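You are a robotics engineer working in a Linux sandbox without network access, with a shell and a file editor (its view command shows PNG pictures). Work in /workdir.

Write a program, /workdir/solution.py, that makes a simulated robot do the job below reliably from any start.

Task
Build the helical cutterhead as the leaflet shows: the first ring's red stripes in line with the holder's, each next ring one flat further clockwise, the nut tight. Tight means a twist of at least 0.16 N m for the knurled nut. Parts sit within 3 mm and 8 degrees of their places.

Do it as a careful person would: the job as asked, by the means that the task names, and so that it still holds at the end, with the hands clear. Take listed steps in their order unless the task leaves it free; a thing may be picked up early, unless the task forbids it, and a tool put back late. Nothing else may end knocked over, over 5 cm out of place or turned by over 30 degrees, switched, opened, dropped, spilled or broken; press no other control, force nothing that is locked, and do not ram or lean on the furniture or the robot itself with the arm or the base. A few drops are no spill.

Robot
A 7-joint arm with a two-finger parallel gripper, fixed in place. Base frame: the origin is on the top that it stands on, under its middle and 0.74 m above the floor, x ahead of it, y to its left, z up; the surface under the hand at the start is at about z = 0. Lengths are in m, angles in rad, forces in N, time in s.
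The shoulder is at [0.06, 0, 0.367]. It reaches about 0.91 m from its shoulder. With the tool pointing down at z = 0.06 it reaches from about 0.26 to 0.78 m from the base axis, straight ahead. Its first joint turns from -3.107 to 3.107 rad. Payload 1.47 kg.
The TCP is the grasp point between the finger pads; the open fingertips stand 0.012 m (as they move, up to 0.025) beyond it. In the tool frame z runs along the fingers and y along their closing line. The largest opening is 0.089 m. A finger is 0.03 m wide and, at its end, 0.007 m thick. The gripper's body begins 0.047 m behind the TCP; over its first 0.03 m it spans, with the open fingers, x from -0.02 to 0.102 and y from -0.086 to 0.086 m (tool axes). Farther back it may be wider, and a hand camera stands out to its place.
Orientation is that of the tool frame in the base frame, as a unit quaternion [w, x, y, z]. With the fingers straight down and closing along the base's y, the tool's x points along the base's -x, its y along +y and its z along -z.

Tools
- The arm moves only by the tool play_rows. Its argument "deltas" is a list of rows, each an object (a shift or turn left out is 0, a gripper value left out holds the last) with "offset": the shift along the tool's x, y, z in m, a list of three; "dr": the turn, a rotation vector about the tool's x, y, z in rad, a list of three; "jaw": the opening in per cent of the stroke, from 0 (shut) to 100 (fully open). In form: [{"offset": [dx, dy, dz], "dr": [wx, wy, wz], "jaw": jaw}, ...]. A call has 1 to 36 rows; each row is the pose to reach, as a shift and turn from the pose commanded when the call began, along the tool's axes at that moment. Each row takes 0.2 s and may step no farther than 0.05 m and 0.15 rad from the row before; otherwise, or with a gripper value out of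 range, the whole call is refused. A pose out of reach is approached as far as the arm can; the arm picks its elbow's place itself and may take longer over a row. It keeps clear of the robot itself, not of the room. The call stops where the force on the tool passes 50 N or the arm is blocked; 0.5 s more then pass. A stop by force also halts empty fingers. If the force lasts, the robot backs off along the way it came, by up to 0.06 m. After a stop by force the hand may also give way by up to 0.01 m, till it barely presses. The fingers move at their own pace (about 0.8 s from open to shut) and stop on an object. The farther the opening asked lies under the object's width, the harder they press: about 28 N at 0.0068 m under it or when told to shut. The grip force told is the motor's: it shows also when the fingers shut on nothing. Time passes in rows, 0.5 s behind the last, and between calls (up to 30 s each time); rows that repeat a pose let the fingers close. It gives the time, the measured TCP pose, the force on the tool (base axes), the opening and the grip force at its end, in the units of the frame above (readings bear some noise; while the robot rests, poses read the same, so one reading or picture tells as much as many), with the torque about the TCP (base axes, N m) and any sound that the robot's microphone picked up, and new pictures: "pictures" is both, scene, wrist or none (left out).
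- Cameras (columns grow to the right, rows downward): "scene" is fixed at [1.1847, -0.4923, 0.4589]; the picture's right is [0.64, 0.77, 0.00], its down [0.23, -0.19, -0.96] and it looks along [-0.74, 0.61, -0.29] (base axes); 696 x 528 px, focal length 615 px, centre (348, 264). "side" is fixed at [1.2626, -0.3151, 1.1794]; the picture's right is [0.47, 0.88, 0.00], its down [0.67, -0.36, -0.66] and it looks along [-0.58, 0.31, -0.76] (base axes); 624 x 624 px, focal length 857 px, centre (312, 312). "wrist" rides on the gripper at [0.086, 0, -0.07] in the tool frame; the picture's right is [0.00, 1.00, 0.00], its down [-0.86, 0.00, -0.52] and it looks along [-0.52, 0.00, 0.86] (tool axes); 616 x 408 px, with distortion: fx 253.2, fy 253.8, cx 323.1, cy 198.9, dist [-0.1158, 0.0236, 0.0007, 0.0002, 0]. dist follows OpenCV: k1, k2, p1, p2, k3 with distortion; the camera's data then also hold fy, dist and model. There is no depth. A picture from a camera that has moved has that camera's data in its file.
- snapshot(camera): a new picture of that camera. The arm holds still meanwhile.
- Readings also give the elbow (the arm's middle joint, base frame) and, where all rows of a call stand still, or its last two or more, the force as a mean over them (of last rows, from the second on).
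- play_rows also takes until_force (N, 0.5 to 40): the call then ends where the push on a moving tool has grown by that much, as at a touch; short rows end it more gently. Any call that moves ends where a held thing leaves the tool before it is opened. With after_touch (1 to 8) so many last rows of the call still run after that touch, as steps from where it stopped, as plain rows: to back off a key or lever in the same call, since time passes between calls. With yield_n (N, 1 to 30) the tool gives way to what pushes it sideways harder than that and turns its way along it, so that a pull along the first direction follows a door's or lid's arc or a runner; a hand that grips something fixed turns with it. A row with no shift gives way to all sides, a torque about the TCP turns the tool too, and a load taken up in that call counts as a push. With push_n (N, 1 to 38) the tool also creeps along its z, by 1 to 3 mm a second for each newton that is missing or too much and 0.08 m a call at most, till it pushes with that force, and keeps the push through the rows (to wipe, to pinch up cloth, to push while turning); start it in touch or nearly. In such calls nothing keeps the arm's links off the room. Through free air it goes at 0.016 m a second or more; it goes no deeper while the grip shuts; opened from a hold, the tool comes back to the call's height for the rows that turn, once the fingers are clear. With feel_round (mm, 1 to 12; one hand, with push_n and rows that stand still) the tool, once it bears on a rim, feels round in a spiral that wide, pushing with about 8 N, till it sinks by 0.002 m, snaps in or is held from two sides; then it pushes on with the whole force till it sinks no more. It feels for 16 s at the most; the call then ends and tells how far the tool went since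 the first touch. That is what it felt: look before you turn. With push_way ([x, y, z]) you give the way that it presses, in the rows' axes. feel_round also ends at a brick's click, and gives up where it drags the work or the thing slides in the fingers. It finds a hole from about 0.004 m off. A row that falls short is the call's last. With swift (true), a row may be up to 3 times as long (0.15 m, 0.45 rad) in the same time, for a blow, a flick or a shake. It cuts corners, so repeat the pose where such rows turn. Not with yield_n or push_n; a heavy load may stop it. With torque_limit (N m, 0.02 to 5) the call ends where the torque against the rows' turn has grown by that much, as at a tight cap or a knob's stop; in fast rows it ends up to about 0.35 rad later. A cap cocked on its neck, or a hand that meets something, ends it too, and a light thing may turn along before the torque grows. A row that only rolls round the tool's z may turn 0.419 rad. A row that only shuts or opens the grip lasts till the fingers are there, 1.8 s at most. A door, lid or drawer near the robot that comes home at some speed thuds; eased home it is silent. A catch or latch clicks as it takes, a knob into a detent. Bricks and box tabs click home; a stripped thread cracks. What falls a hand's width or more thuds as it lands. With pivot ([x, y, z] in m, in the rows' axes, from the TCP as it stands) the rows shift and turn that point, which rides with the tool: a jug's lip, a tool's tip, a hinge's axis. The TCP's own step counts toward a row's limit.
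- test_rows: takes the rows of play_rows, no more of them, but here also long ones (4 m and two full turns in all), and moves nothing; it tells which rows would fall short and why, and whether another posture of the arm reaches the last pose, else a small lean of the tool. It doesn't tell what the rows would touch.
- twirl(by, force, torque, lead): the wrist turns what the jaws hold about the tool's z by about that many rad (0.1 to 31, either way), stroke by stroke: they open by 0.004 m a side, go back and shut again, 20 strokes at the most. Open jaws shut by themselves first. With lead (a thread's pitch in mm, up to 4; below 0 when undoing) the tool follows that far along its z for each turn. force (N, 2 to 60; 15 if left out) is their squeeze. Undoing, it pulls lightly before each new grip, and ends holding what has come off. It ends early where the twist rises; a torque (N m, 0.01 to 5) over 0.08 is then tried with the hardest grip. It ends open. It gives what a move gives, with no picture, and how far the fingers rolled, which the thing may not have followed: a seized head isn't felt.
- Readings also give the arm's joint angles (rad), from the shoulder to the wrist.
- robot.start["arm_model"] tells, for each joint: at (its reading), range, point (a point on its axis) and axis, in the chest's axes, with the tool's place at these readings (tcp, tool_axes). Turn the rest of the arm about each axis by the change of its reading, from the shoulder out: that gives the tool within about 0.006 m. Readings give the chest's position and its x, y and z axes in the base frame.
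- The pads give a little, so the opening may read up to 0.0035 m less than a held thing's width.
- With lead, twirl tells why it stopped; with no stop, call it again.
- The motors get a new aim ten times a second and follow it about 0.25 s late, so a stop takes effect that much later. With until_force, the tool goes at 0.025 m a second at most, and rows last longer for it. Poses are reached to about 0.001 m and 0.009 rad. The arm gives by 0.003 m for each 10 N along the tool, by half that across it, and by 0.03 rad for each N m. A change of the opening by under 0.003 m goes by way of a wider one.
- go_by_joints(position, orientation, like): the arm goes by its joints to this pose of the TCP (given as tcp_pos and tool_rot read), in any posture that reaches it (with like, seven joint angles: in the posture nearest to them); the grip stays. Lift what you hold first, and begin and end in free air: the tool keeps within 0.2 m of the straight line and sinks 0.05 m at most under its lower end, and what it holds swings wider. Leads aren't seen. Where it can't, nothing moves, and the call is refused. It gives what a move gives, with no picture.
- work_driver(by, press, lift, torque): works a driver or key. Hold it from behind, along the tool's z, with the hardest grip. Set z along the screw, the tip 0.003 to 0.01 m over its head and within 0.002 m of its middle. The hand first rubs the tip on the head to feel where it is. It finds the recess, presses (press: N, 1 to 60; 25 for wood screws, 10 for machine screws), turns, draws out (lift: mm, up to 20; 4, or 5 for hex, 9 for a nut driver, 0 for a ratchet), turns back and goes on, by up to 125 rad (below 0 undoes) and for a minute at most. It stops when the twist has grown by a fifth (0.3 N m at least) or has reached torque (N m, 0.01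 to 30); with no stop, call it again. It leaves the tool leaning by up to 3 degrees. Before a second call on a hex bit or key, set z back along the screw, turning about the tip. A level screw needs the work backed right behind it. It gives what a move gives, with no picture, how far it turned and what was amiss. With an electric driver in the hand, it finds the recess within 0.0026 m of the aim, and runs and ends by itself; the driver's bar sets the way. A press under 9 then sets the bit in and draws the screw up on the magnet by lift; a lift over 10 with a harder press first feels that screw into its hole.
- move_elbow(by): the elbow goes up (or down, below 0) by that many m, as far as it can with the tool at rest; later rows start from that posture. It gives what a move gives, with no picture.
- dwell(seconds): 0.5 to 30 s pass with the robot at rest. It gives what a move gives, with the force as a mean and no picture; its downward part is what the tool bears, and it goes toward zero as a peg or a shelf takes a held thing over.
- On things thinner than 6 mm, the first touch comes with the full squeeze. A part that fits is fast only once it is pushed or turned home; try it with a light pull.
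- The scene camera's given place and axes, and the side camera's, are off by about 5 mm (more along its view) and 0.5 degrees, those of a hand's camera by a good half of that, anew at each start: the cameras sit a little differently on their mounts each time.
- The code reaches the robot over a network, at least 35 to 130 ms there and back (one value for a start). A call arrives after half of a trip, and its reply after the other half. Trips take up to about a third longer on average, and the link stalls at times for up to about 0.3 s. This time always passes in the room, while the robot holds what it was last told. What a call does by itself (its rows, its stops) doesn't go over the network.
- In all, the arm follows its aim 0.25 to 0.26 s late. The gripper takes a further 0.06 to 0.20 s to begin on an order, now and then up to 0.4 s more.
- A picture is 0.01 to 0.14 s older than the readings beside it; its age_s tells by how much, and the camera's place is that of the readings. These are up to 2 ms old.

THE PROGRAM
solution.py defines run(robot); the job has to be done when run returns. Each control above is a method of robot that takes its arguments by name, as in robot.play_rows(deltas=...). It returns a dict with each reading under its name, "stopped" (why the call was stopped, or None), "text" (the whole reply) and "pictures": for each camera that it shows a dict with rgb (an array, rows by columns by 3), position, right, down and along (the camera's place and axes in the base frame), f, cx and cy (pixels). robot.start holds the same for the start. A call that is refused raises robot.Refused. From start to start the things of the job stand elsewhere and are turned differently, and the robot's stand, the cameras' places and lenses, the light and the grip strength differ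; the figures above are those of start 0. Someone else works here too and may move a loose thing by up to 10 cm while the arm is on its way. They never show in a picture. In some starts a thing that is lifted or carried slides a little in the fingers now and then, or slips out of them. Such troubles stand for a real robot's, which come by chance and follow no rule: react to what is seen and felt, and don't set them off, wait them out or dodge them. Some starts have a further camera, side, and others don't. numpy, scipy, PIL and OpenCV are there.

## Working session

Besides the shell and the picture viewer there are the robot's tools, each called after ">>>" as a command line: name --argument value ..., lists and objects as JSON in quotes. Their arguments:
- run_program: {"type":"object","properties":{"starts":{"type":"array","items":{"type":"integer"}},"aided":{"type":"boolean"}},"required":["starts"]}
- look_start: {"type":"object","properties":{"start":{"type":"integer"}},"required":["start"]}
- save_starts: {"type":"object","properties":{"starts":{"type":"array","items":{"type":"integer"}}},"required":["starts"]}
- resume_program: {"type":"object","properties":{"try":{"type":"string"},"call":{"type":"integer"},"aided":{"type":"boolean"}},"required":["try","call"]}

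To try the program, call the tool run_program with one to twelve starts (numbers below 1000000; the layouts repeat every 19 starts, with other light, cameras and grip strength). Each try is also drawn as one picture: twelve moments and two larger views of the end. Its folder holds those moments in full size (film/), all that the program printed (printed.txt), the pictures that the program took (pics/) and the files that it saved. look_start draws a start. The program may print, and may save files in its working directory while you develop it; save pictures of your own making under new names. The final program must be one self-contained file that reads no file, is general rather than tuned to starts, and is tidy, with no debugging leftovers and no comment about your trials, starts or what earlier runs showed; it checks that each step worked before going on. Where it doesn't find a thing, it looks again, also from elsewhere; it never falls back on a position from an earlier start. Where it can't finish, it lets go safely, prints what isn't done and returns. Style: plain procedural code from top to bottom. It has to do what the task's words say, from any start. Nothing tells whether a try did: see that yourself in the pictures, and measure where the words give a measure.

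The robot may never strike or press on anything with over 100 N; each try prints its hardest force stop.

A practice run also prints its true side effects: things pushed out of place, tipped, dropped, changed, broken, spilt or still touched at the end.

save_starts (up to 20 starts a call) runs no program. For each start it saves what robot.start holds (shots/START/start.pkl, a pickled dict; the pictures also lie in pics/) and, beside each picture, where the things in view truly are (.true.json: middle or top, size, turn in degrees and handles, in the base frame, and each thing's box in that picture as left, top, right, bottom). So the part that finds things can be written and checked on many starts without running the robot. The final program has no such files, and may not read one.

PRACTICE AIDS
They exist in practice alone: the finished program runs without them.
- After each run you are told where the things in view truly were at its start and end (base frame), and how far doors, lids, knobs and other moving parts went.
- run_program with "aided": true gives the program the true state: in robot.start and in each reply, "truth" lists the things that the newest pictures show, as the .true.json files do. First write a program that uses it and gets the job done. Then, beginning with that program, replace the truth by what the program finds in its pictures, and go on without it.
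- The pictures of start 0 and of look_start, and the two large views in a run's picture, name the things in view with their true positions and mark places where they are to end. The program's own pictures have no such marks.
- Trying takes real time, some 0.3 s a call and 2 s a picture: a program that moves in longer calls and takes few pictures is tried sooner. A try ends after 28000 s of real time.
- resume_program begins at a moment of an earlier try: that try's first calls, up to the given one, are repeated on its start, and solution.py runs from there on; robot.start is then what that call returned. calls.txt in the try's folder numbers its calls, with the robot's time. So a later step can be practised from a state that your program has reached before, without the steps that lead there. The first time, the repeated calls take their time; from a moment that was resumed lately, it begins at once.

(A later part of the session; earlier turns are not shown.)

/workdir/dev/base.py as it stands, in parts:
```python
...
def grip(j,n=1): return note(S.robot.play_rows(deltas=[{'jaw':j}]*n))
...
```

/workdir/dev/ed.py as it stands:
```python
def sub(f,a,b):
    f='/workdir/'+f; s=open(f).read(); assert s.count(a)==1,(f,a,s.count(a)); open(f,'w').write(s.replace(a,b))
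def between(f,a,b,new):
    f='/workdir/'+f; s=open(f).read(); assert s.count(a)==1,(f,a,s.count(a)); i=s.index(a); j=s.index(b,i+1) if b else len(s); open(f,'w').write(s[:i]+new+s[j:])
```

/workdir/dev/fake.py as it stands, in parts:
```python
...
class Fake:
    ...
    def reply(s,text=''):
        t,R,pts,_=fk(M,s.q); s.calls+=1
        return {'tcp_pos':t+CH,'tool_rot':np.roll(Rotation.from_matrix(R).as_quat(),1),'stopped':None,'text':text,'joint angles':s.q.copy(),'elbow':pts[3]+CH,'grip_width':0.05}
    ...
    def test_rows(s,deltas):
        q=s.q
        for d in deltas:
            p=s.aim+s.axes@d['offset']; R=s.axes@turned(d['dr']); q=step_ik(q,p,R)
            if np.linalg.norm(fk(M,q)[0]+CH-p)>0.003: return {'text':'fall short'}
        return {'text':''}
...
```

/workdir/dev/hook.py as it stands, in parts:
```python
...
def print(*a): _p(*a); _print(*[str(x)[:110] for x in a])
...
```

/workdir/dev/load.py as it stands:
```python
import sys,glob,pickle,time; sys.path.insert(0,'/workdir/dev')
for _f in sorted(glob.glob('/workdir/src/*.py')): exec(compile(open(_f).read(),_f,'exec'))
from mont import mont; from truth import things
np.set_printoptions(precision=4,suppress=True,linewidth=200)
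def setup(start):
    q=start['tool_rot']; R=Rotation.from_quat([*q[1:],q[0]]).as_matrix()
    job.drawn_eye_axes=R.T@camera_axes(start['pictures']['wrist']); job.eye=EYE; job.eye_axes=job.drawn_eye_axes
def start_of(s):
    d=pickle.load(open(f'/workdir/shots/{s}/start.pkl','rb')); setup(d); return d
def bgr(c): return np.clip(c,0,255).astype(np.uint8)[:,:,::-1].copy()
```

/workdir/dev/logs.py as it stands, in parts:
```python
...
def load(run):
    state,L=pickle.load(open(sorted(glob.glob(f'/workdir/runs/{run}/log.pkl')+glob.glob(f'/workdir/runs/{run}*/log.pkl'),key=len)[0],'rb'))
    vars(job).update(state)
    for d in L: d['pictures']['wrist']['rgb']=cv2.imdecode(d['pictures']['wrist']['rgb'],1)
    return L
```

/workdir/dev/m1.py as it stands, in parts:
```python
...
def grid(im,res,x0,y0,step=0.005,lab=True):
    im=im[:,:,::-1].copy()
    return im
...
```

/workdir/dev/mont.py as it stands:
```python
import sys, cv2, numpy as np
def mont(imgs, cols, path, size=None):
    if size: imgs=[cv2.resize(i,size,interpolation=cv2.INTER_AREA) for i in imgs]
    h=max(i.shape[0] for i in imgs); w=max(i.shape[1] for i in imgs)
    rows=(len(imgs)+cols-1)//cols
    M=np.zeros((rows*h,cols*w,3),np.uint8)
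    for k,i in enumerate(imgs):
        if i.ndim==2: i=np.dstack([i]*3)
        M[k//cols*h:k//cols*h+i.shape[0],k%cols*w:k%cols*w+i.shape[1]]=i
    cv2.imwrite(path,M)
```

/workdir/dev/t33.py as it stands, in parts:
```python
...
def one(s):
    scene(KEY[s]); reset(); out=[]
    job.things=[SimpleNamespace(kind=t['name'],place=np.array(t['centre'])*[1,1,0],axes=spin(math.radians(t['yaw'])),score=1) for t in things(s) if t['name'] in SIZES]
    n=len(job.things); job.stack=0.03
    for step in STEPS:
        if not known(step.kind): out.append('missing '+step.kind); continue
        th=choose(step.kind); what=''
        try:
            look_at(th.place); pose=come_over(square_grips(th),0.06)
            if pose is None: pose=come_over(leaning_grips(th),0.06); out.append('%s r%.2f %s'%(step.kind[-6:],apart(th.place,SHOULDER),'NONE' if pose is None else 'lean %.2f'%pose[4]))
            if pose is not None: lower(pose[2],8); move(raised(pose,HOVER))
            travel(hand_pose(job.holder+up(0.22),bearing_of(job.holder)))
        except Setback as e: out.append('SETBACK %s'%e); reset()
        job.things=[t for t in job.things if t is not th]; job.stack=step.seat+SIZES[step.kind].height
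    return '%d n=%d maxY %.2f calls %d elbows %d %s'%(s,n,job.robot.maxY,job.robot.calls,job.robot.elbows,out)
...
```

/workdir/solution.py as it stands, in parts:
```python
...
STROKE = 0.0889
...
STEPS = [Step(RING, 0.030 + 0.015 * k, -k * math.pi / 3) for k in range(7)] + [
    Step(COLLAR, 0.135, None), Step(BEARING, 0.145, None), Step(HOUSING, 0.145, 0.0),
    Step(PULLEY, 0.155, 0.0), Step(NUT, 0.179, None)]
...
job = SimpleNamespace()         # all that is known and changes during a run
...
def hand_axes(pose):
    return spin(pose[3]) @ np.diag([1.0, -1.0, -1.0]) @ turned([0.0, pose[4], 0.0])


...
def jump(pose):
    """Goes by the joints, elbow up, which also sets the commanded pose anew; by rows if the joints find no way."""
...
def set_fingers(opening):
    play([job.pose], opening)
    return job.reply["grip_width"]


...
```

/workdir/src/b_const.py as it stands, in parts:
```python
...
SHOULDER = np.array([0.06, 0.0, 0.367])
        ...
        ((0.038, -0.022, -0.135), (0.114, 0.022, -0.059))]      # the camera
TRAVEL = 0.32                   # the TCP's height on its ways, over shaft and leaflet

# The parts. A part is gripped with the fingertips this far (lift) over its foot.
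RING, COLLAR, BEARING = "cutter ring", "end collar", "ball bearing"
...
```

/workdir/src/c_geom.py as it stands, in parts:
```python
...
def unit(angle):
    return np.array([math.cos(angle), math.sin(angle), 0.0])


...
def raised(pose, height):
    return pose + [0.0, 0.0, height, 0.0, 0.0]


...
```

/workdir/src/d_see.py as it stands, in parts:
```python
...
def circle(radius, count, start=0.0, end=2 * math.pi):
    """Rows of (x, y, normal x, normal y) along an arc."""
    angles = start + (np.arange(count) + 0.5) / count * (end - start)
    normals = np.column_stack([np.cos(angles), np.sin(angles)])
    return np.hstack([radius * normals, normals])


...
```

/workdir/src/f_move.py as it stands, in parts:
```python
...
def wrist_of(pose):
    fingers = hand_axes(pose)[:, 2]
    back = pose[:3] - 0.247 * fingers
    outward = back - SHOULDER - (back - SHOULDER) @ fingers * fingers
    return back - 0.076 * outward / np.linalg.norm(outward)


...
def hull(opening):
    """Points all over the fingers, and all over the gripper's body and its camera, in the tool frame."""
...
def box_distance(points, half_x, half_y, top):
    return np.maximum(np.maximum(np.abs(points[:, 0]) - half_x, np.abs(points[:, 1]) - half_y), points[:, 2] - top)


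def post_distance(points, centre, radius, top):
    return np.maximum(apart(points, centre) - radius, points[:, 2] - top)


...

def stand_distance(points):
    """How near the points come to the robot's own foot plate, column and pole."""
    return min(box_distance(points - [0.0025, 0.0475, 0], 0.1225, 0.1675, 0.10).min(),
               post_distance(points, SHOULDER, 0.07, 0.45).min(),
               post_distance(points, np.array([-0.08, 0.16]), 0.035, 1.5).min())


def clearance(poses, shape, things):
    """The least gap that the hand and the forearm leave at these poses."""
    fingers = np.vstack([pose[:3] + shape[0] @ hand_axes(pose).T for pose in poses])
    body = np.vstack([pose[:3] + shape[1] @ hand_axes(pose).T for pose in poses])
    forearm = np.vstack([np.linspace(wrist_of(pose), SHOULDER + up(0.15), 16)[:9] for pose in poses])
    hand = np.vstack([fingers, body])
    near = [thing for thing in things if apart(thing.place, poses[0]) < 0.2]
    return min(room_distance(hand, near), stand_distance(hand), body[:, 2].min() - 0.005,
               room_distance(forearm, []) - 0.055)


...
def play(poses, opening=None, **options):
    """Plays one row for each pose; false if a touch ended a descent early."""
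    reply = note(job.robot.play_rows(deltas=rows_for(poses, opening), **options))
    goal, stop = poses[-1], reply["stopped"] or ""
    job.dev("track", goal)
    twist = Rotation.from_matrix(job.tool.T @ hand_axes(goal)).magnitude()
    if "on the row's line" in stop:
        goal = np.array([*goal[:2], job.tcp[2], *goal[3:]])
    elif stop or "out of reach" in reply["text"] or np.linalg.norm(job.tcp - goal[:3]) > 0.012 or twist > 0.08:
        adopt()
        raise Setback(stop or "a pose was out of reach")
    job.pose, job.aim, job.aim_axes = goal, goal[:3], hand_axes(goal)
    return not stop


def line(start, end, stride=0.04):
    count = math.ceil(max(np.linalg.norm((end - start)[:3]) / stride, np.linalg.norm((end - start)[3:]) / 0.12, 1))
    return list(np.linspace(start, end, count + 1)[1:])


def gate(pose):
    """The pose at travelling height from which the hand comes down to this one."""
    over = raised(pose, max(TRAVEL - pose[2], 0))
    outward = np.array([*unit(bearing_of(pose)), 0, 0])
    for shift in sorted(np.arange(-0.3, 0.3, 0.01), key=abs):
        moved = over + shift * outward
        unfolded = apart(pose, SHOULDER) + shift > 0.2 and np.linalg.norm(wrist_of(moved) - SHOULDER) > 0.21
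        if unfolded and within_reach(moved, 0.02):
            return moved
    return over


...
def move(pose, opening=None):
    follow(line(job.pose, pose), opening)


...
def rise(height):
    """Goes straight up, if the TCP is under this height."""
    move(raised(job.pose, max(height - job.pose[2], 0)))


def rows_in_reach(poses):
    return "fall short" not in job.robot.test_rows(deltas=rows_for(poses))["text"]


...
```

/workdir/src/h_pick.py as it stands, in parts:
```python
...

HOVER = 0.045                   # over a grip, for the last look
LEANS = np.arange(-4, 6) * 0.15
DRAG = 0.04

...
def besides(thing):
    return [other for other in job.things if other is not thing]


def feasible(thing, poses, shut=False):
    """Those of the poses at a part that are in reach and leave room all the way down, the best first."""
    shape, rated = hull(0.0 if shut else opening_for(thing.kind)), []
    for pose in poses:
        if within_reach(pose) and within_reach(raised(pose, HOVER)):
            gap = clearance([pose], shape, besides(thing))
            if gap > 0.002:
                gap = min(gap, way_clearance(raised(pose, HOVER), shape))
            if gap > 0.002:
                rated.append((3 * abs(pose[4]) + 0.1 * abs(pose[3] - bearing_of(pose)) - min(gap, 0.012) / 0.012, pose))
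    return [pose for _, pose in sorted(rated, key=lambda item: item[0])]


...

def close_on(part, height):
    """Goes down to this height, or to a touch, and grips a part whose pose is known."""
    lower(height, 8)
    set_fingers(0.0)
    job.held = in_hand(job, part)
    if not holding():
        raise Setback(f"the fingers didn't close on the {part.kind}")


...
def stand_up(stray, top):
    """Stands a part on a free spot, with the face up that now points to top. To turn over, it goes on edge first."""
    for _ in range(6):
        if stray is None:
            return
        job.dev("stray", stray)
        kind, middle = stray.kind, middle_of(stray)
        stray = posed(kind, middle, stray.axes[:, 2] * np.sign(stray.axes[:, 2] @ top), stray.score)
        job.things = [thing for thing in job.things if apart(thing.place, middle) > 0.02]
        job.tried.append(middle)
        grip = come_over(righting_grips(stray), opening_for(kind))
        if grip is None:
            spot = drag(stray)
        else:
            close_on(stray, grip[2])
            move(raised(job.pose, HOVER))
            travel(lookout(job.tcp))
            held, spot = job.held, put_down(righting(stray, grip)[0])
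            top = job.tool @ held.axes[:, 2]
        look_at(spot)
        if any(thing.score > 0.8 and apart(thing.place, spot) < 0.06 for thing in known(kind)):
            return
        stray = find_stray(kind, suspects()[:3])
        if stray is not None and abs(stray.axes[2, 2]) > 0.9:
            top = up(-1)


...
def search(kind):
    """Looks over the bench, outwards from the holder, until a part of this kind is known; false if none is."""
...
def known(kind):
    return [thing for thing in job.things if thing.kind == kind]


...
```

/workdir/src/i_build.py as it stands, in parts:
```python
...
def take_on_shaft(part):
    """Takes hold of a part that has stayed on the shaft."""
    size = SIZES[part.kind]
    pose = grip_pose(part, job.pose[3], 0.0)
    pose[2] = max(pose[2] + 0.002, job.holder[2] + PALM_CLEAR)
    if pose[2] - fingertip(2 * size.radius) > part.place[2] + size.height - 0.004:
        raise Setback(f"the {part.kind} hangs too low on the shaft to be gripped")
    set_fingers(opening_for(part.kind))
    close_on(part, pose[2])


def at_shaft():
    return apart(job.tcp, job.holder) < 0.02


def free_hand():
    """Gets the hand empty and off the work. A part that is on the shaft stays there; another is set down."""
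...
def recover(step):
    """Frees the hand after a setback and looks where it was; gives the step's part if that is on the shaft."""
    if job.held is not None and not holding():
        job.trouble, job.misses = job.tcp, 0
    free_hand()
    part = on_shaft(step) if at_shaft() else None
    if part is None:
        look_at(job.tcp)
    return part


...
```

```bash
cd /workdir && cat > dev/exp4.py <<'E'


# ---- experiment: where the arm keeps off its own foot
import re
def measure_bench(): pass
def _dev(tag, thing=None): pass
job.dev = _dev
def mount(step):
    if step is not STEPS[0]: return
    job.holder = np.array([0.9, 0, 0]); job.holder_yaw = 0
    out = []; rng = np.random.default_rng(int(job.robot.start['pictures']['wrist']['rgb'].sum()))
    jump(np.array([0.42, 0.0, 0.32, 0, 0]))
    for opening in (0.063, 0.0):
        set_fingers(opening)
        for i in range(330):
            y, z = rng.uniform(-0.1, 0.2), rng.choice([0.03, 0.035, 0.05, 0.08, 0.12])
            h, lean = rng.uniform(-2.3, 2.3), rng.uniform(-0.9, 0.9)
            if math.cos(h) * lean > 0.15: lean = -lean
            a, b = np.array([0.40, y, z, h, lean]), np.array([0.06, y, z, h, lean])
            rows = [{"offset": ((p[:3] - job.aim) @ job.aim_axes).tolist(), "dr": Rotation.from_matrix(job.aim_axes.T @ hand_axes(p)).as_rotvec().tolist(), "jaw": 100 * opening / STROKE} for p in (a, b)]
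            try: t = job.robot.r.test_rows(deltas=rows)['text']
            except job.robot.Refused as e: t = 'refused %s' % e
            out.append((opening, b, t))
    pickle.dump(out, open('probe.pkl', 'wb'))
E
cat src/*.py dev/hook.py dev/exp4.py > solution.py
```

```text
(no output)
```

>>> run_program --starts '[35,3]' --aided true

```text
start 35: the program ran to its end; ended at 50 s after 666 calls; force stops 0; side effects: none; picture: runs/028_start35/film.png
truly, at the start (base frame, m): cutter ring middle [0.344, 0.159, 0.008], turned -53.0 degrees; cutter ring middle [0.315, 0.034, 0.008], turned 69.0 degrees; cutter ring middle [0.156, 0.108, 0.008], turned 162.0 degrees; cutter ring middle [0.551, 0.292, 0.008], turned -57.0 degrees; cutter ring middle [0.252, 0.161, 0.008], turned -11.0 degrees; cutter ring middle [0.178, 0.339, 0.008], turned -99.0 degrees; cutter ring middle [0.337, 0.289, 0.008], turned 178.0 degrees; end collar middle [0.434, 0.277, 0.005], turned 48.0 degrees; ball bearing middle [0.618, 0.018, 0.005], turned 45.0 degrees; bearing housing middle [0.673, 0.238, 0.007], turned -103.0 degrees; drive pulley middle [0.756, 0.105, 0.012], turned 120.0 degrees; knurled nut middle [0.597, 0.174, 0.007], turned -50.0 degrees
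truly, at the end (base frame, m): cutter ring middle [0.344, 0.159, 0.008], turned -53.0 degrees; cutter ring middle [0.315, 0.034, 0.008], turned 69.0 degrees; cutter ring middle [0.156, 0.108, 0.008], turned 162.0 degrees; cutter ring middle [0.551, 0.292, 0.008], turned -57.0 degrees; cutter ring middle [0.252, 0.161, 0.008], turned -11.0 degrees; cutter ring middle [0.178, 0.339, 0.008], turned -99.0 degrees; cutter ring middle [0.337, 0.289, 0.008], turned 178.0 degrees; end collar middle [0.434, 0.277, 0.005], turned 48.0 degrees; ball bearing middle [0.618, 0.018, 0.005], turned 45.0 degrees; bearing housing middle [0.673, 0.238, 0.007], turned -103.0 degrees; drive pulley middle [0.756, 0.105, 0.012], turned 120.0 degrees; knurled nut middle [0.597, 0.174, 0.007], turned -50.0 degrees
The cutterhead is built.
real 447 s, cpu 1 s, robot 50 s, calls 6

start 3: the program ran to its end; ended at 67 s after 666 calls; force stops 0; side effects: none; picture: runs/028_start3/film.png
truly, at the start (base frame, m): cutter ring middle [0.084, -0.351, 0.008], turned 3.0 degrees; cutter ring middle [0.103, -0.171, 0.008], turned 1.0 degrees; cutter ring middle [0.189, -0.003, 0.008], turned 28.0 degrees; cutter ring middle [0.193, -0.192, 0.008], turned -169.0 degrees; cutter ring middle [0.169, -0.093, 0.008], turned -63.0 degrees; cutter ring middle [0.376, -0.041, 0.008], turned 103.0 degrees; cutter ring middle [0.315, -0.209, 0.008], turned 143.0 degrees; end collar middle [0.239, -0.601, 0.005], turned 78.0 degrees; ball bearing middle [0.107, -0.485, 0.005], turned -1.0 degrees; bearing housing middle [0.321, -0.475, 0.007], turned 30.0 degrees; drive pulley middle [0.162, -0.311, 0.012], turned -24.0 degrees; knurled nut middle [0.197, -0.701, 0.007],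 turned 146.0 degrees
truly, at the end (base frame, m): cutter ring middle [0.084, -0.351, 0.008], turned 3.0 degrees; cutter ring middle [0.103, -0.171, 0.008], turned 1.0 degrees; cutter ring middle [0.189, -0.003, 0.008], turned 28.0 degrees; cutter ring middle [0.193, -0.192, 0.008], turned -169.0 degrees; cutter ring middle [0.169, -0.093, 0.008], turned -63.0 degrees; cutter ring middle [0.376, -0.041, 0.008], turned 103.0 degrees; cutter ring middle [0.315, -0.209, 0.008], turned 143.0 degrees; end collar middle [0.239, -0.601, 0.005], turned 78.0 degrees; ball bearing middle [0.107, -0.485, 0.005], turned -1.0 degrees; bearing housing middle [0.321, -0.475, 0.007], turned 30.0 degrees; drive pulley middle [0.162, -0.311, 0.012], turned -24.0 degrees; knurled nut middle [0.197, -0.701, 0.007], turned 146.0 degrees; leaflet middle [0.508, -0.353, 0.133], turned -92.0 degrees
The cutterhead is built.
real 460 s, cpu 1 s, robot 67 s, calls 6
```

```bash
cd /workdir && cat > dev/t34.py <<'E'
exec(open('/workdir/dev/load.py').read())
import re,collections
np.set_printoptions(precision=3,suppress=True,linewidth=200)
D=sum((pickle.load(open(f'/workdir/runs/028_start{s}/probe.pkl','rb')) for s in (35,3)),[])
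S=[]; C=collections.Counter()
for o,b,t in D:
    m=re.search(r'row (\d+): ([^;]*); short by ([\d.]+) m and ([\d.]+) rad',t)
    C[(m.group(1),m.group(2)) if m else t[:60]]+=1
    if m and m.group(1)=='2' and 'body' in m.group(2): S.append((o,b+[float(m.group(3)),0,0,0,0],float(m.group(4))))
if __name__=='__main__':
  print(C)
  for o,p,a in S[:40]:
    f,b=hull(o); R=hand_axes(p)
    print(o,p,a,'fingers %.3f body %.3f'%(stand_distance(p[:3]+f@R.T),stand_distance(p[:3]+b@R.T)),'wrist %.3f'%np.linalg.norm(wrist_of(p)-SHOULDER))
E
python3 dev/t34.py
```

```text
Counter({('2', "the arm would meet the robot's body"): 1194, ('2', 'joint 4 at its end (1 is at the shoulder)'): 115, ('2', 'joint 4, 7 at its end (1 is at the shoulder)'): 8, ('2', 'joint 7 at its end (1 is at the shoulder)'): 3})
0.063 [ 0.218 -0.058  0.03  -1.568 -0.852] 0.0 fingers 0.020 body 0.045 wrist 0.265
0.063 [ 0.181 -0.073  0.08  -0.61  -0.684] 0.0 fingers 0.011 body 0.035 wrist 0.243
0.063 [ 0.171  0.002  0.12   0.284 -0.794] 0.0 fingers 0.012 body 0.049 wrist 0.232
0.063 [ 0.163  0.109  0.12   0.319 -0.356] 0.0 fingers 0.006 body 0.043 wrist 0.158
0.063 [ 0.168 -0.036  0.05  -0.707 -0.719] 0.0 fingers -0.006 body 0.019 wrist 0.229
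0.063 [ 0.16  -0.03   0.12  -0.225 -0.469] 0.0 fingers 0.009 body 0.015 wrist 0.148
0.063 [ 0.181 -0.049  0.035  0.83  -0.557] 0.0 fingers -0.007 body 0.018 wrist 0.171
0.063 [ 0.218  0.033  0.03  -1.546  0.69 ] 0.0 fingers 0.018 body 0.043 wrist 0.209
0.063 [ 0.206  0.17   0.035 -1.22  -0.488] 0.0 fingers 0.009 body 0.035 wrist 0.161
0.063 [0.189 0.018 0.12  1.931 0.856] 0.0 fingers -0.008 body 0.021 wrist 0.197
0.063 [ 0.177  0.119  0.05   0.643 -0.306] 0.0 fingers -0.003 body 0.013 wrist 0.178
0.063 [ 0.128  0.196  0.035 -0.112 -0.849] 0.0 fingers -0.026 body 0.014 wrist 0.276
0.063 [ 0.203  0.034  0.03  -2.196  0.094] 0.0 fingers 0.008 body -0.001 wrist 0.124
0.063 [ 0.174 -0.046  0.12  -0.807 -0.421] 0.0 fingers 0.008 body 0.022 wrist 0.149
0.063 [ 0.202  0.084  0.05  -1.246 -0.82 ] 0.0 fingers 0.008 body 0.036 wrist 0.188
0.063 [ 0.152 -0.049  0.03   0.404 -0.547] 0.0 fingers -0.011 body 0.004 wrist 0.169
0.063 [ 0.206  0.1    0.035 -1.925  0.397] 0.0 fingers 0.008 body 0.032 wrist 0.205
0.063 [ 0.18   0.065  0.05  -0.821 -0.567] 0.0 fingers -0.005 body 0.021 wrist 0.163
0.063 [ 0.204  0.012  0.035 -1.88   0.692] 0.0 fingers 0.008 body 0.036 wrist 0.213
0.063 [ 0.19   0.057  0.12  -2.219  0.319] 0.0 fingers 0.018 body -0.012 wrist 0.141
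0.063 [ 0.188  0.016  0.12   1.13  -0.665] 0.0 fingers 0.004 body 0.027 wrist 0.184
0.063 [ 0.228  0.046  0.03  -1.071  0.288] 0.0 fingers 0.019 body 0.029 wrist 0.135
0.063 [ 0.139 -0.054  0.03   0.122 -0.72 ] 0.0 fingers -0.017 body 0.013 wrist 0.211
0.063 [0.194 0.061 0.05  2.181 0.395] 0.0 fingers 0.003 body 0.025 wrist 0.135
0.063 [ 0.204  0.042  0.05   1.233 -0.62 ] 0.0 fingers 0.008 body 0.035 wrist 0.211
0.063 [ 0.135  0.194  0.03   0.831 -0.76 ] 0.0 fingers -0.018 body 0.007 wrist 0.333
0.063 [ 0.155 -0.024  0.03   0.088 -0.503] 0.0 fingers -0.000 body 0.007 wrist 0.170
0.063 [ 0.172  0.054  0.03  -0.797 -0.774] 0.0 fingers -0.011 body 0.017 wrist 0.216
0.063 [ 0.222  0.16   0.05  -1.798 -0.503] 0.0 fingers 0.013 body 0.007 wrist 0.132
0.063 [ 0.144 -0.091  0.03  -0.609 -0.792] 0.0 fingers -0.017 body 0.014 wrist 0.268
0.063 [ 0.157  0.151  0.035 -0.251 -0.323] 0.0 fingers 0.001 body 0.009 wrist 0.165
0.063 [0.188 0.1   0.08  1.991 0.37 ] 0.0 fingers -0.001 body 0.027 wrist 0.102
0.063 [ 0.218 -0.007  0.08  -1.102  0.228] 0.0 fingers 0.006 body 0.021 wrist 0.080
0.063 [ 0.18   0.104  0.08   0.573 -0.465] 0.0 fingers 0.008 body 0.035 wrist 0.204
0.063 [ 0.189  0.199  0.08  -1.822 -0.092] 0.0 fingers -0.002 body 0.024 wrist 0.148
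0.063 [0.206 0.003 0.05  1.865 0.619] 0.0 fingers 0.005 body 0.032 wrist 0.182
0.063 [ 0.186 -0.01   0.12  -0.914 -0.707] 0.0 fingers 0.011 body 0.035 wrist 0.203
0.063 [ 0.201  0.146  0.08   1.776 -0.651] 0.0 fingers -0.003 body 0.017 wrist 0.253
0.063 [ 0.216  0.196  0.03   1.908 -0.081] 0.0 fingers 0.013 body 0.032 wrist 0.206
0.063 [ 0.163  0.087  0.12  -0.343 -0.886] 0.0 fingers 0.011 body 0.040 wrist 0.234
```

```bash
cd /workdir && cat > dev/t35.py <<'E'
exec(open('/workdir/dev/t34.py').read().split("if __name__")[0])
import matplotlib; matplotlib.use('Agg'); import matplotlib.pyplot as plt
S=[s for s in S if np.linalg.norm(wrist_of(s[1])-SHOULDER)>0.17]
print(len(S))
# where in the tool frame is the plate's front edge at the stop?  carve the free space
fig,ax=plt.subplots(2,4,figsize=(20,11))
for row,op in enumerate((0.063,0.0)):
    P=[]
    for o,p,a in S:
        if o!=op: continue
        g=np.array([[0.125,y,z] for y in np.arange(-0.12,0.215,0.004) for z in np.arange(0.068,0.1001,0.004)])
        P.append((g-p[:3])@hand_axes(p))
    P=np.vstack(P)
    m=np.abs(P[:,1])<0.008; ax[row,0].plot(P[m,0],P[m,2],'.',ms=1)
    m=np.abs(P[:,0])<0.008; ax[row,1].plot(P[m,1],P[m,2],'.',ms=1)
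    m=np.abs(P[:,2]+0.02)<0.005; ax[row,2].plot(P[m,0],P[m,1],'.',ms=1)
    m=np.abs(P[:,2]+0.06)<0.005; ax[row,3].plot(P[m,0],P[m,1],'.',ms=1)
    f,b=hull(op); H=np.vstack([f,b])
    ax[row,0].plot(H[:,0],H[:,2],'r.',ms=2); ax[row,1].plot(H[:,1],H[:,2],'r.',ms=2)
    for k,z in ((2,-0.02),(3,-0.06)):
        m=np.abs(H[:,2]-z)<0.008; ax[row,k].plot(H[m,0],H[m,1],'r.',ms=2)
    for a in ax[row]: a.set_xlim(-.13,.13); a.set_ylim(-.16,.1); a.set_aspect(1); a.grid()
plt.tight_layout(); plt.savefig('/workdir/view/probe.png',dpi=70)
E
python3 dev/t35.py
```

```text
Traceback (most recent call last):
  File "/workdir/dev/t35.py", line 2, in <module>
    import matplotlib; matplotlib.use('Agg'); import matplotlib.pyplot as plt
    ^^^^^^^^^^^^^^^^^
ModuleNotFoundError: No module named 'matplotlib'
```

```bash
cd /workdir && cat > dev/t35.py <<'E'
exec(open('/workdir/dev/t34.py').read().split("if __name__")[0])
S=[s for s in S if np.linalg.norm(wrist_of(s[1])-SHOULDER)>0.17]
print(len(S))
def sd(P,z0):
    q=np.abs(P-[0.0025,0.0475,(0.1+z0)/2])-[0.1225,0.1675,(0.1-z0)/2]
    return np.linalg.norm(np.maximum(q,0),axis=1)+np.minimum(q.max(axis=1),0)
for op in (0.063,0.0):
  for ho in (0.0,0.063,0.0889):
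    f,b=hull(ho)
    for z0 in (0.0,0.06,0.07,0.08):
        d=np.array([sd(p[:3]+np.vstack([f,b])@hand_axes(p).T,z0).min() for o,p,a in S if o==op])
        print(op,ho,z0,len(d),np.percentile(d,[1,10,50,90,99])*1000)
img=np.full((1000,1800,3),255,np.uint8)
for row,op in enumerate((0.063,0.0)):
    P=[]
    for o,p,a in S:
        if o!=op: continue
        g=np.array([[0.125,y,z] for y in np.arange(-0.12,0.215,0.004) for z in np.arange(0.072,0.1001,0.004)])
        P.append((g-p[:3])@hand_axes(p))
    P=np.vstack(P); f,b=hull(op); H=np.vstack([f,b])
    for k,(i,j,c,v) in enumerate([(0,2,1,0),(1,2,0,0),(0,1,2,-0.02),(0,1,2,-0.06)]):
        for Q,col,w in ((P,(200,100,0),0.005),(H,(0,0,255),0.008)):
            m=(np.abs(Q[:,c]-v)<w)&(np.abs(Q[:,i])<0.11)&(np.abs(Q[:,j]+0.02)<0.12)
            for x,y in Q[m][:,[i,j]]: cv2.circle(img,(int(225+450*k+2000*x),int(290+500*row+2000*y)),1,col,-1)
cv2.imwrite('/workdir/view/probe.png',img)
E
python3 dev/t35.py
```

```text
572
0.063 0.0 0.0 315 [-17.043  -0.654  23.655  41.186  47.118]
0.063 0.0 0.06 315 [-0.256  6.444 23.84  41.186 47.118]
0.063 0.0 0.07 315 [ 4.81   9.419 24.626 41.186 47.122]
0.063 0.0 0.08 315 [ 6.644 11.679 24.843 41.186 47.122]
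0.063 0.063 0.0 315 [-25.12   -9.215   6.035  17.881  22.066]
0.063 0.063 0.06 315 [-6.292 -2.906  6.743 17.881 22.066]
0.063 0.063 0.07 315 [-6.292 -0.085  8.43  18.217 22.066]
0.063 0.063 0.08 315 [-3.538  1.911  9.964 18.594 22.675]
0.063 0.0889 0.0 315 [-21.367 -11.168  -0.838  14.049  20.763]
0.063 0.0889 0.06 315 [-10.715  -7.972   1.027  14.11   20.763]
0.063 0.0889 0.07 315 [-10.715  -5.745   1.651  14.11   20.763]
0.063 0.0889 0.08 315 [-7.692 -3.552  3.462 15.466 21.925]
0.0 0.0 0.0 257 [-24.517 -11.224   7.735  16.99   22.348]
0.0 0.0 0.06 257 [-2.729 -0.188  8.071 16.99  22.348]
0.0 0.0 0.07 257 [-2.729  2.25   9.031 17.04  22.348]
0.0 0.0 0.08 257 [-1.372  4.085 10.153 17.341 22.348]
0.0 0.063 0.0 257 [-27.446 -20.772 -11.525   3.338  16.63 ]
0.0 0.063 0.06 257 [-17.392 -14.905  -8.638   5.143  16.63 ]
0.0 0.063 0.07 257 [-13.285 -11.962  -6.728   6.647  16.63 ]
0.0 0.063 0.08 257 [-9.718 -7.854 -4.301  9.513 16.818]
0.0 0.0889 0.0 257 [-28.369 -24.747 -17.683   4.235  22.98 ]
0.0 0.0889 0.06 257 [-19.787 -18.578 -13.273   5.73   22.98 ]
0.0 0.0889 0.07 257 [-14.896 -14.361 -11.147   7.151  22.98 ]
0.0 0.0889 0.08 257 [-9.97  -9.609 -6.676 10.319 22.98 ]
```

View /workdir/view/probe.png

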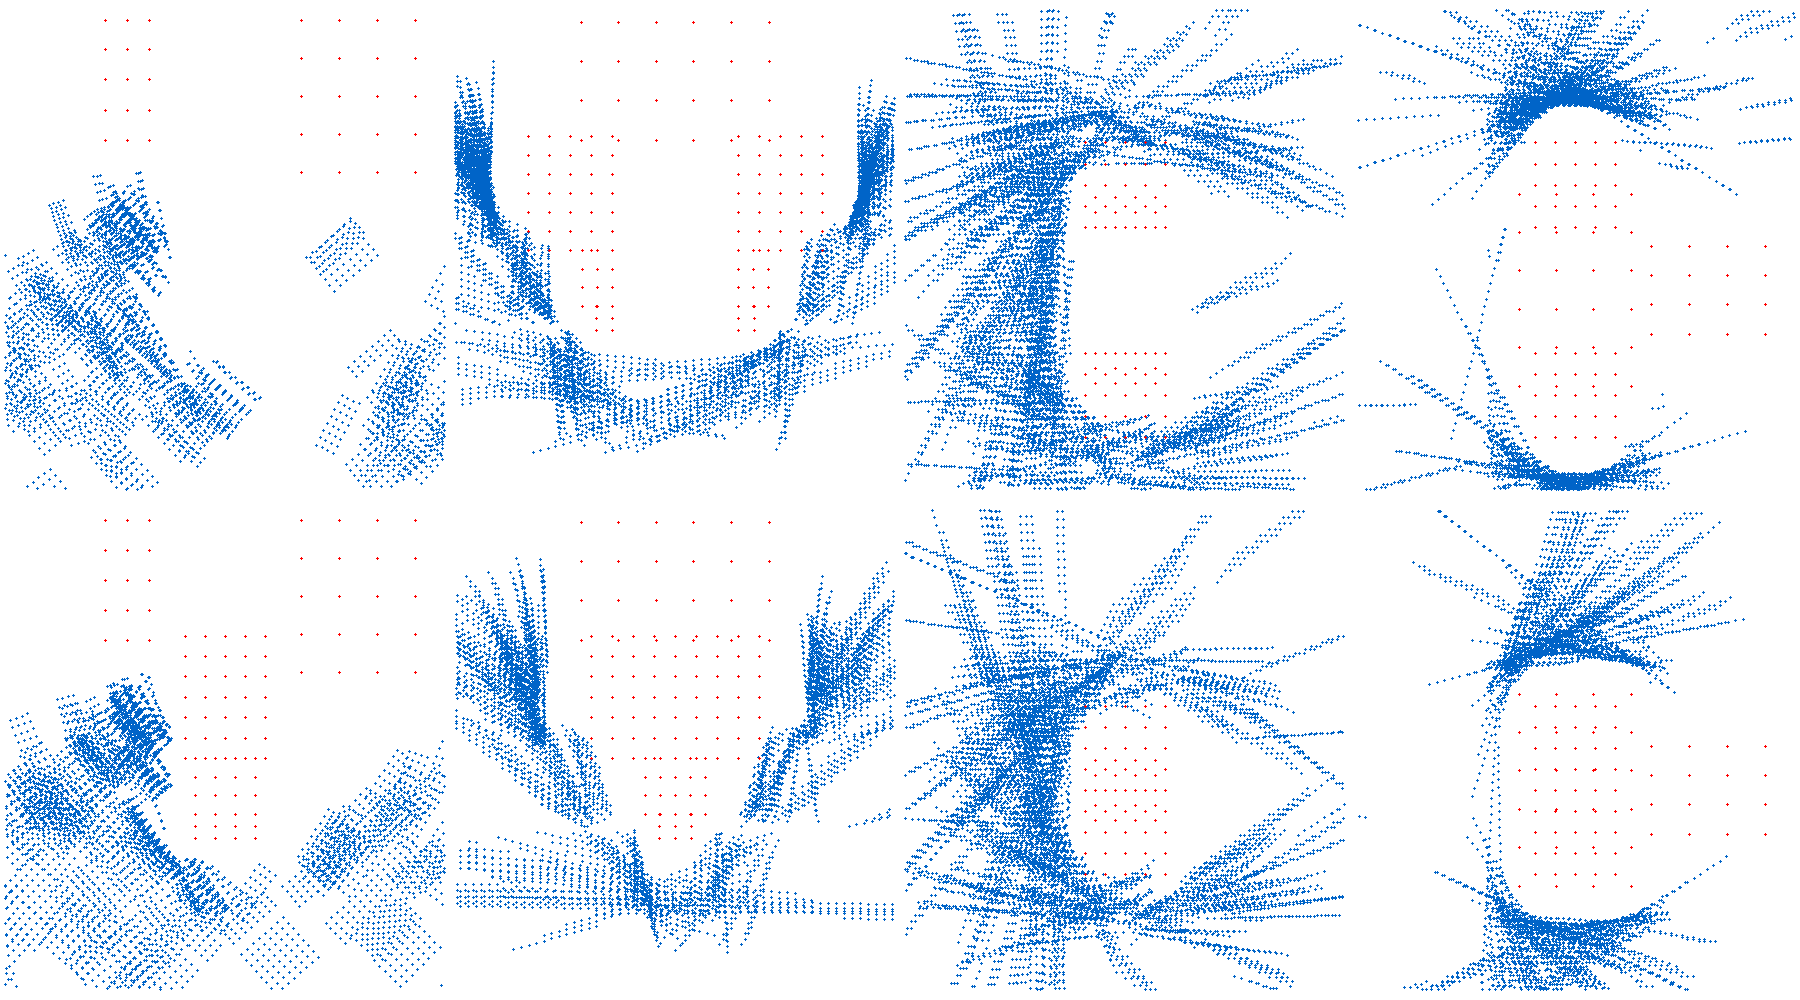

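```bash
cd /workdir && cat > dev/t35.py <<'E'
exec(open('/workdir/dev/t34.py').read().split("if __name__")[0])
S=[s for s in S if np.linalg.norm(wrist_of(s[1])-SHOULDER)>0.165]
def sd(P,z0,foot):
    return min(np.maximum(box_distance(P - [0.0025, 0.0475, 0], 0.1225, 0.1675, 0.10), z0 - P[:, 2]).min(), post_distance(P,np.zeros(2),foot,0.1).min(), post_distance(P,SHOULDER,0.06,0.45).min())
H={o:np.vstack(hull(o)) for o in (0.063,0.0)}
for z0 in (0.06,0.07):
  for foot in (0.11,):
    d=np.array([sd(p[:3]+H[o]@hand_axes(p).T,z0,foot) for o,p,a in S])
    print(z0,foot,len(d),np.percentile(d,[1,10,50,75,90,95,99,100])*1000)
    m=np.array([abs(math.sin(p[3]))<0.4 for o,p,a in S]); print('   facing',m.sum(),np.percentile(d[m],[1,10,50,75,90,95,99,100])*1000)
E
python3 dev/t35.py; grep -n "lower(\|raised(\|rise(" src/*.py | cut -c1-170
```

```text
0.06 0.11 604 [-6.338 -2.295  6.589 12.237 16.447 18.154 21.292 24.846]
   facing 118 [-6.91  -2.969  3.707 10.546 14.152 15.21  17.097 18.712]
0.07 0.11 604 [-6.338 -0.497  7.19  12.304 16.447 18.154 21.292 24.846]
   facing 118 [-6.91  -1.225  5.379 10.888 14.152 15.21  17.097 18.712]
src/c_geom.py:70:def raised(pose, height):
src/f_move.py:133:    over = raised(pose, max(TRAVEL - pose[2], 0))
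src/f_move.py:226:def rise(height):
src/f_move.py:228:    move(raised(job.pose, max(height - job.pose[2], 0)))
src/f_move.py:235:def lower(height, force):
src/f_move.py:237:    return play(line(job.pose, raised(job.pose, height - job.pose[2]), 0.005), until_force=force)
src/g_start.py:23:        travel(raised(lookout(SHOULDER + distance * unit(first + swing)), 0.08))
src/h_pick.py:31:        if within_reach(pose) and within_reach(raised(pose, HOVER)):
src/h_pick.py:34:                gap = min(gap, way_clearance(raised(pose, HOVER), shape))
src/h_pick.py:64:        if rows_in_reach(line(job.pose, raised(pose, HOVER)) + [pose]):
src/h_pick.py:65:            move(raised(pose, HOVER))
src/h_pick.py:93:    move(raised(pose, 0.035))
src/h_pick.py:94:    if not lower(pose[2], 8) and job.pose[2] > pose[2] + 0.002:
src/h_pick.py:103:    move(raised(job.pose, HOVER))
src/h_pick.py:109:    lower(height, 8)
src/h_pick.py:146:        lower(pose[2] - 0.004, 4)
src/h_pick.py:150:            move(raised(pose, HOVER))
src/h_pick.py:152:        move(raised(pose, HOVER))
src/h_pick.py:181:            lower(pose[2] - 0.012, 3)
src/h_pick.py:182:            move(raised(job.pose, -0.002))
src/h_pick.py:184:            rise(pose[2] + HOVER)
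src/h_pick.py:226:        grips = feasible(stray, [raised(pose, height) for pose in poses])
src/h_pick.py:247:            move(raised(job.pose, HOVER))
src/i_build.py:34:    while stalls < 3 and not lower(deepest, 6):
src/i_build.py:36:        follow(line(job.pose, raised(job.pose, max(deepest - job.pose[2], -0.004)), 0.001))
src/i_build.py:51:        rise(over_shaft(step, SHAFT_TOP + 0.02)[2])
src/i_build.py:65:    if play(line(job.pose, raised(job.pose, -0.005), 0.001), until_force=3):
src/i_build.py:66:        rise(OVERLOOK)
src/i_build.py:91:    rise(OVERLOOK)
src/i_build.py:133:    rise(OVERLOOK if at_shaft() else 0.08)
src/i_build.py:164:                rise(OVERLOOK)
```

```bash
cd /workdir && python3 - <<'E'
import sys; sys.path.insert(0,'dev')
from ed import *
B,F,H,I='src/b_const.py','src/f_move.py','src/h_pick.py','src/i_build.py'
between(F,'def stand_distance(','def clearance(','''def stand_distance(points):
    """How near the points come to the zones round the robot's foot, the plate that overhangs it, column and pole."""
    plate = np.maximum(box_distance(points - [0.0025, 0.0475, 0], 0.1375, 0.1825, 0.115), 0.055 - points[:, 2])
    posts = [((0.0, 0.0), 0.125, 0.1), (SHOULDER, 0.07, 0.45), ((-0.08, 0.16), 0.035, 1.5)]
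    return min(plate.min(), *(post_distance(points, np.array(at), radius, top).min() for at, radius, top in posts))


''')
sub(F,'''        goal = np.array([*goal[:2], job.tcp[2], *goal[3:]])
''','''        way = goal - job.pose
        goal = job.pose + way * ((job.tcp - job.pose[:3]) @ way[:3]) / max(way[:3] @ way[:3], 1e-9)
''')
sub(F,'''def gate(pose):
''','''def above(pose, height=HOVER):
    """The pose this much higher; beside the robot's overhanging plate, it is drawn back along the fingers."""
    slant = math.tan(pose[4]) if stand_distance(pose[None, :3]) < 0.06 else 0.0
    return raised(pose, height) - [*(height * slant * unit(pose[3])), 0, 0]


def gate(pose):
''')
sub(F,'''    """Goes straight up, if the TCP is under this height."""
    move(raised(job.pose, max(height - job.pose[2], 0)))
''','''    """Goes up, if the TCP is under this height."""
    move(above(job.pose, max(height - job.pose[2], 0)))
''')
sub(F,'''def lower(height, force):
    """Goes straight down until the TCP is at this height or the hand feels that force."""
    return play(line(job.pose, raised(job.pose, height - job.pose[2]), 0.005), until_force=force)
''','''def back_off():
    """If the way up is barred, takes a short step to where the hand has most room."""
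    if rows_in_reach(line(job.pose, gate(job.pose))):
        return
    shape = hull(job.reply["grip_width"])
    steps = [above(job.pose)] + [raised(job.pose, 0.005) + [*(0.03 * unit(k * math.pi / 4)), 0, 0] for k in range(8)]
    for pose in sorted(steps, key=lambda pose: -clearance([pose], shape, job.things))[:3]:
        if rows_in_reach([pose]):
            move(pose)
            return


def lower(pose, force):
    """Goes down to a pose; false if the hand feels this force before."""
    return play(line(job.pose, pose, 0.005), until_force=force)
''')
sub(B,'''TRAVEL = 0.32                   # the TCP's height on its ways, over shaft and leaflet
''','''TRAVEL = 0.32                   # the TCP's height on its ways, over shaft and leaflet
HOVER = 0.045                   # over a grip, for the last look
''')
sub(H,'''HOVER = 0.045                   # over a grip, for the last look
LEANS = np.arange(-4, 6) * 0.15
''','''LEANS = np.arange(-5, 6) * 0.15
''')
s=open(H).read()
s=s.replace('raised(pose, HOVER)','above(pose)').replace('move(raised(job.pose, HOVER))','move(above(job.pose))')
open(H,'w').write(s)
sub(H,'gap = clearance([pose], shape, besides(thing))','gap = clearance([pose, above(pose, HOVER / 2)], shape, besides(thing))')
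sub(H,'''    move(raised(pose, 0.035))
    if not lower(pose[2], 8) and''','''    move(above(pose, 0.035))
    if not lower(pose, 8) and''')
sub(H,'''def close_on(part, height):
    """Goes down to this height, or to a touch, and grips a part whose pose is known."""
    lower(height, 8)
''','''def close_on(part, grip):
    """Goes down to a grip, or to a touch, and closes on a part whose pose is known."""
    lower(grip, 8)
''')
sub(H,'lower(pose[2] - 0.004, 4)','lower(above(pose, -0.004), 4)')
sub(H,'lower(pose[2] - 0.012, 3)','lower(above(pose, -0.012), 3)')
sub(H,'close_on(stray, grip[2])','close_on(stray, grip)')
sub(I,'not lower(deepest, 6):','not lower(raised(job.pose, deepest - job.pose[2]), 6):')
sub(I,'close_on(part, pose[2])','close_on(part, raised(job.pose, pose[2] - job.pose[2]))')
sub(I,'''        job.trouble, job.misses = job.tcp, 0
    free_hand()
''','''        job.trouble, job.misses = job.tcp, 0
    if not at_shaft():
        back_off()
    free_hand()
''')
E
sed -i 's/lower(pose\[2\],8); move(raised(pose,HOVER))/lower(pose,8); move(above(pose))/' dev/t32.py dev/t33.py; sed -n '/^def take_on_shaft/,/^def at_shaft/p' src/i_build.py; python3 dev/t33.py | cut -c1-200
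```

```text
def take_on_shaft(part):
    """Takes hold of a part that has stayed on the shaft."""
    size = SIZES[part.kind]
    pose = grip_pose(part, job.pose[3], 0.0)
    pose[2] = max(pose[2] + 0.002, job.holder[2] + PALM_CLEAR)
    if pose[2] - fingertip(2 * size.radius) > part.place[2] + size.height - 0.004:
        raise Setback(f"the {part.kind} hangs too low on the shaft to be gripped")
    set_fingers(opening_for(part.kind))
    close_on(part, raised(job.pose, pose[2] - job.pose[2]))


def at_shaft():
0 n=12 maxY -0.19 calls 93 elbows 4 ['r ring r0.20 lean -0.15', 'pulley r0.74 lean 0.15']
1 n=12 maxY -0.31 calls 87 elbows 0 ['r ring r0.26 lean -0.45', 'earing r0.75 lean 0.15', 'pulley r0.74 lean 0.15', 'ed nut r0.80 lean 0.45']
2 n=12 maxY 0.02 calls 164 elbows 3 ['r ring r0.75 lean 0.15', 'r ring r0.81 lean 0.45', 'r ring r0.81 lean 0.60', 'ed nut r0.16 lean -0.30']
3 n=12 maxY -0.20 calls 93 elbows 3 ['r ring r0.18 lean -0.45', 'r ring r0.14 lean -0.45', 'r ring r0.13 lean -0.45', 'pulley r0.33 lean -0.15']
4 n=12 maxY -0.19 calls 90 elbows 2 ['r ring r0.17 lean -0.30', 'collar r0.80 lean 0.45']
5 n=12 maxY -0.24 calls 90 elbows 1 ['r ring r0.19 lean -0.30', 'pulley r0.79 lean 0.75', 'ed nut r0.76 lean 0.30']
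6 n=12 maxY -0.23 calls 93 elbows 5 ['r ring r0.35 lean 0.00', 'r ring r0.24 lean -0.45', 'r ring r0.16 lean -0.30', 'pulley r0.75 lean 0.15']
7 n=12 maxY -0.23 calls 91 elbows 2 ['r ring r0.23 lean -0.45', 'pulley r0.78 lean 0.30']
8 n=12 maxY -0.26 calls 90 elbows 2 ['collar r0.23 lean -0.30', 'ed nut r0.22 lean -0.15']
9 n=12 maxY -0.22 calls 91 elbows 3 ['r ring r0.23 lean -0.15', 'r ring r0.25 lean -0.45', 'r ring r0.13 lean -0.45', 'ed nut r0.72 lean 0.15']
10 n=12 maxY -0.28 calls 91 elbows 1 ['r ring r0.25 lean -0.45']
11 n=12 maxY -0.17 calls 88 elbows 0 ['r ring r0.18 lean -0.30', 'pulley r0.73 lean 0.15']
12 n=12 maxY -0.33 calls 92 elbows 3 ['r ring r0.27 lean -0.45', 'r ring r0.18 lean -0.45']
13 n=12 maxY -0.30 calls 88 elbows 1 ['r ring r0.25 lean -0.45', 'ed nut r0.75 lean 0.30']
14 n=12 maxY -0.27 calls 90 elbows 0 ['r ring r0.76 lean 0.30', 'r ring r0.74 lean 0.15', 'collar r0.21 lean -0.15']
15 n=12 maxY -0.32 calls 89 elbows 2 ['r ring r0.26 lean -0.45', 'ousing r0.75 lean 0.30']
16 n=12 maxY -0.17 calls 90 elbows 1 ['r ring r0.14 lean -0.45']
17 n=12 maxY -0.16 calls 91 elbows 4 ['r ring r0.18 lean -0.30', 'pulley r0.82 lean 0.60']
18 n=12 maxY -0.33 calls 92 elbows 3 ['pulley r0.81 lean 0.60']
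```

```bash
cd /workdir && ls && ls src dev && wc -l src/*.py && cat build.sh && cat dev/exp3.py
```

```text
__pycache__
build.sh
dev
pics
runs
shots
solution.py
src
src_bak1
src_bak2
src_bak3
src_bak4
src_bak5
src_bak6
start0
view
dev:
base.py
cal0.py
cam.py
clean_v1.py
clean_v2.py
cov.py
drop.py
e1.py
e2.py
ed.py
exp.py
exp2.py
exp3.py
exp4.py
fake.py
final.py
fing.py
fix0.pkl
holder0.py
hook.py
ik.py
kin.py
lay.py
load.py
logs.py
m1.py
mont.py
nud.py
sab.py
sab2.py
show.py
t1.py
t10.py
t11.py
t12.py
t13.py
t14.py
t15.py
t16.py
t17.py
t18.py
t19.py
t2.py
t20.py
t21.py
t22.py
t23.py
t24.py
t25.py
t26.py
t27.py
t28.py
t29.py
t3.py
t30.py
t31.py
t32.py
t33.py
t34.py
t35.py
t4.py
t5.py
t6.py
t7.py
t8.py
t9.py
tops.py
tracks.pkl
tracks2.pkl
truth.py
v1.py

src:
a_head.py
b_const.py
c_geom.py
d_see.py
e_room.py
e_stray.py
f_move.py
g_start.py
h_pick.py
i_build.py
   17 src/a_head.py
   54 src/b_const.py
  157 src/c_geom.py
  177 src/d_see.py
   93 src/e_room.py
   99 src/e_stray.py
  318 src/f_move.py
   91 src/g_start.py
  296 src/h_pick.py
  196 src/i_build.py
 1498 total
cat src/*.py dev/hook.py > solution.py


# ---- experiment: the ring nearest to the robot
_come = come_over
def come_over(grips, opening):
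    _p('GRIPS', len(grips), [(round(g[3] - bearing_of(g), 2), round(g[4], 2)) for g in grips[:40]], grips and (gate(grips[0]) * 1000, grips[0] * 1000))
    return _come(grips, opening)
def mount(step):
    if step is not STEPS[0]: return
    job.stack = 0.12; job.misses = 0; job.tried = []
    th = min(job.things, key=lambda t: apart(t.place, SHOULDER)); look_at(th.place)
    th = min(job.things, key=lambda t: apart(t.place, SHOULDER)); job.things = [th]
    _p('thing', th.place * 1000)
    try:
        if pick(th, leaning_grips(th)): put_down(job.pose[4]); _p('OK')
    except Setback as s: _p('setback', s)
```

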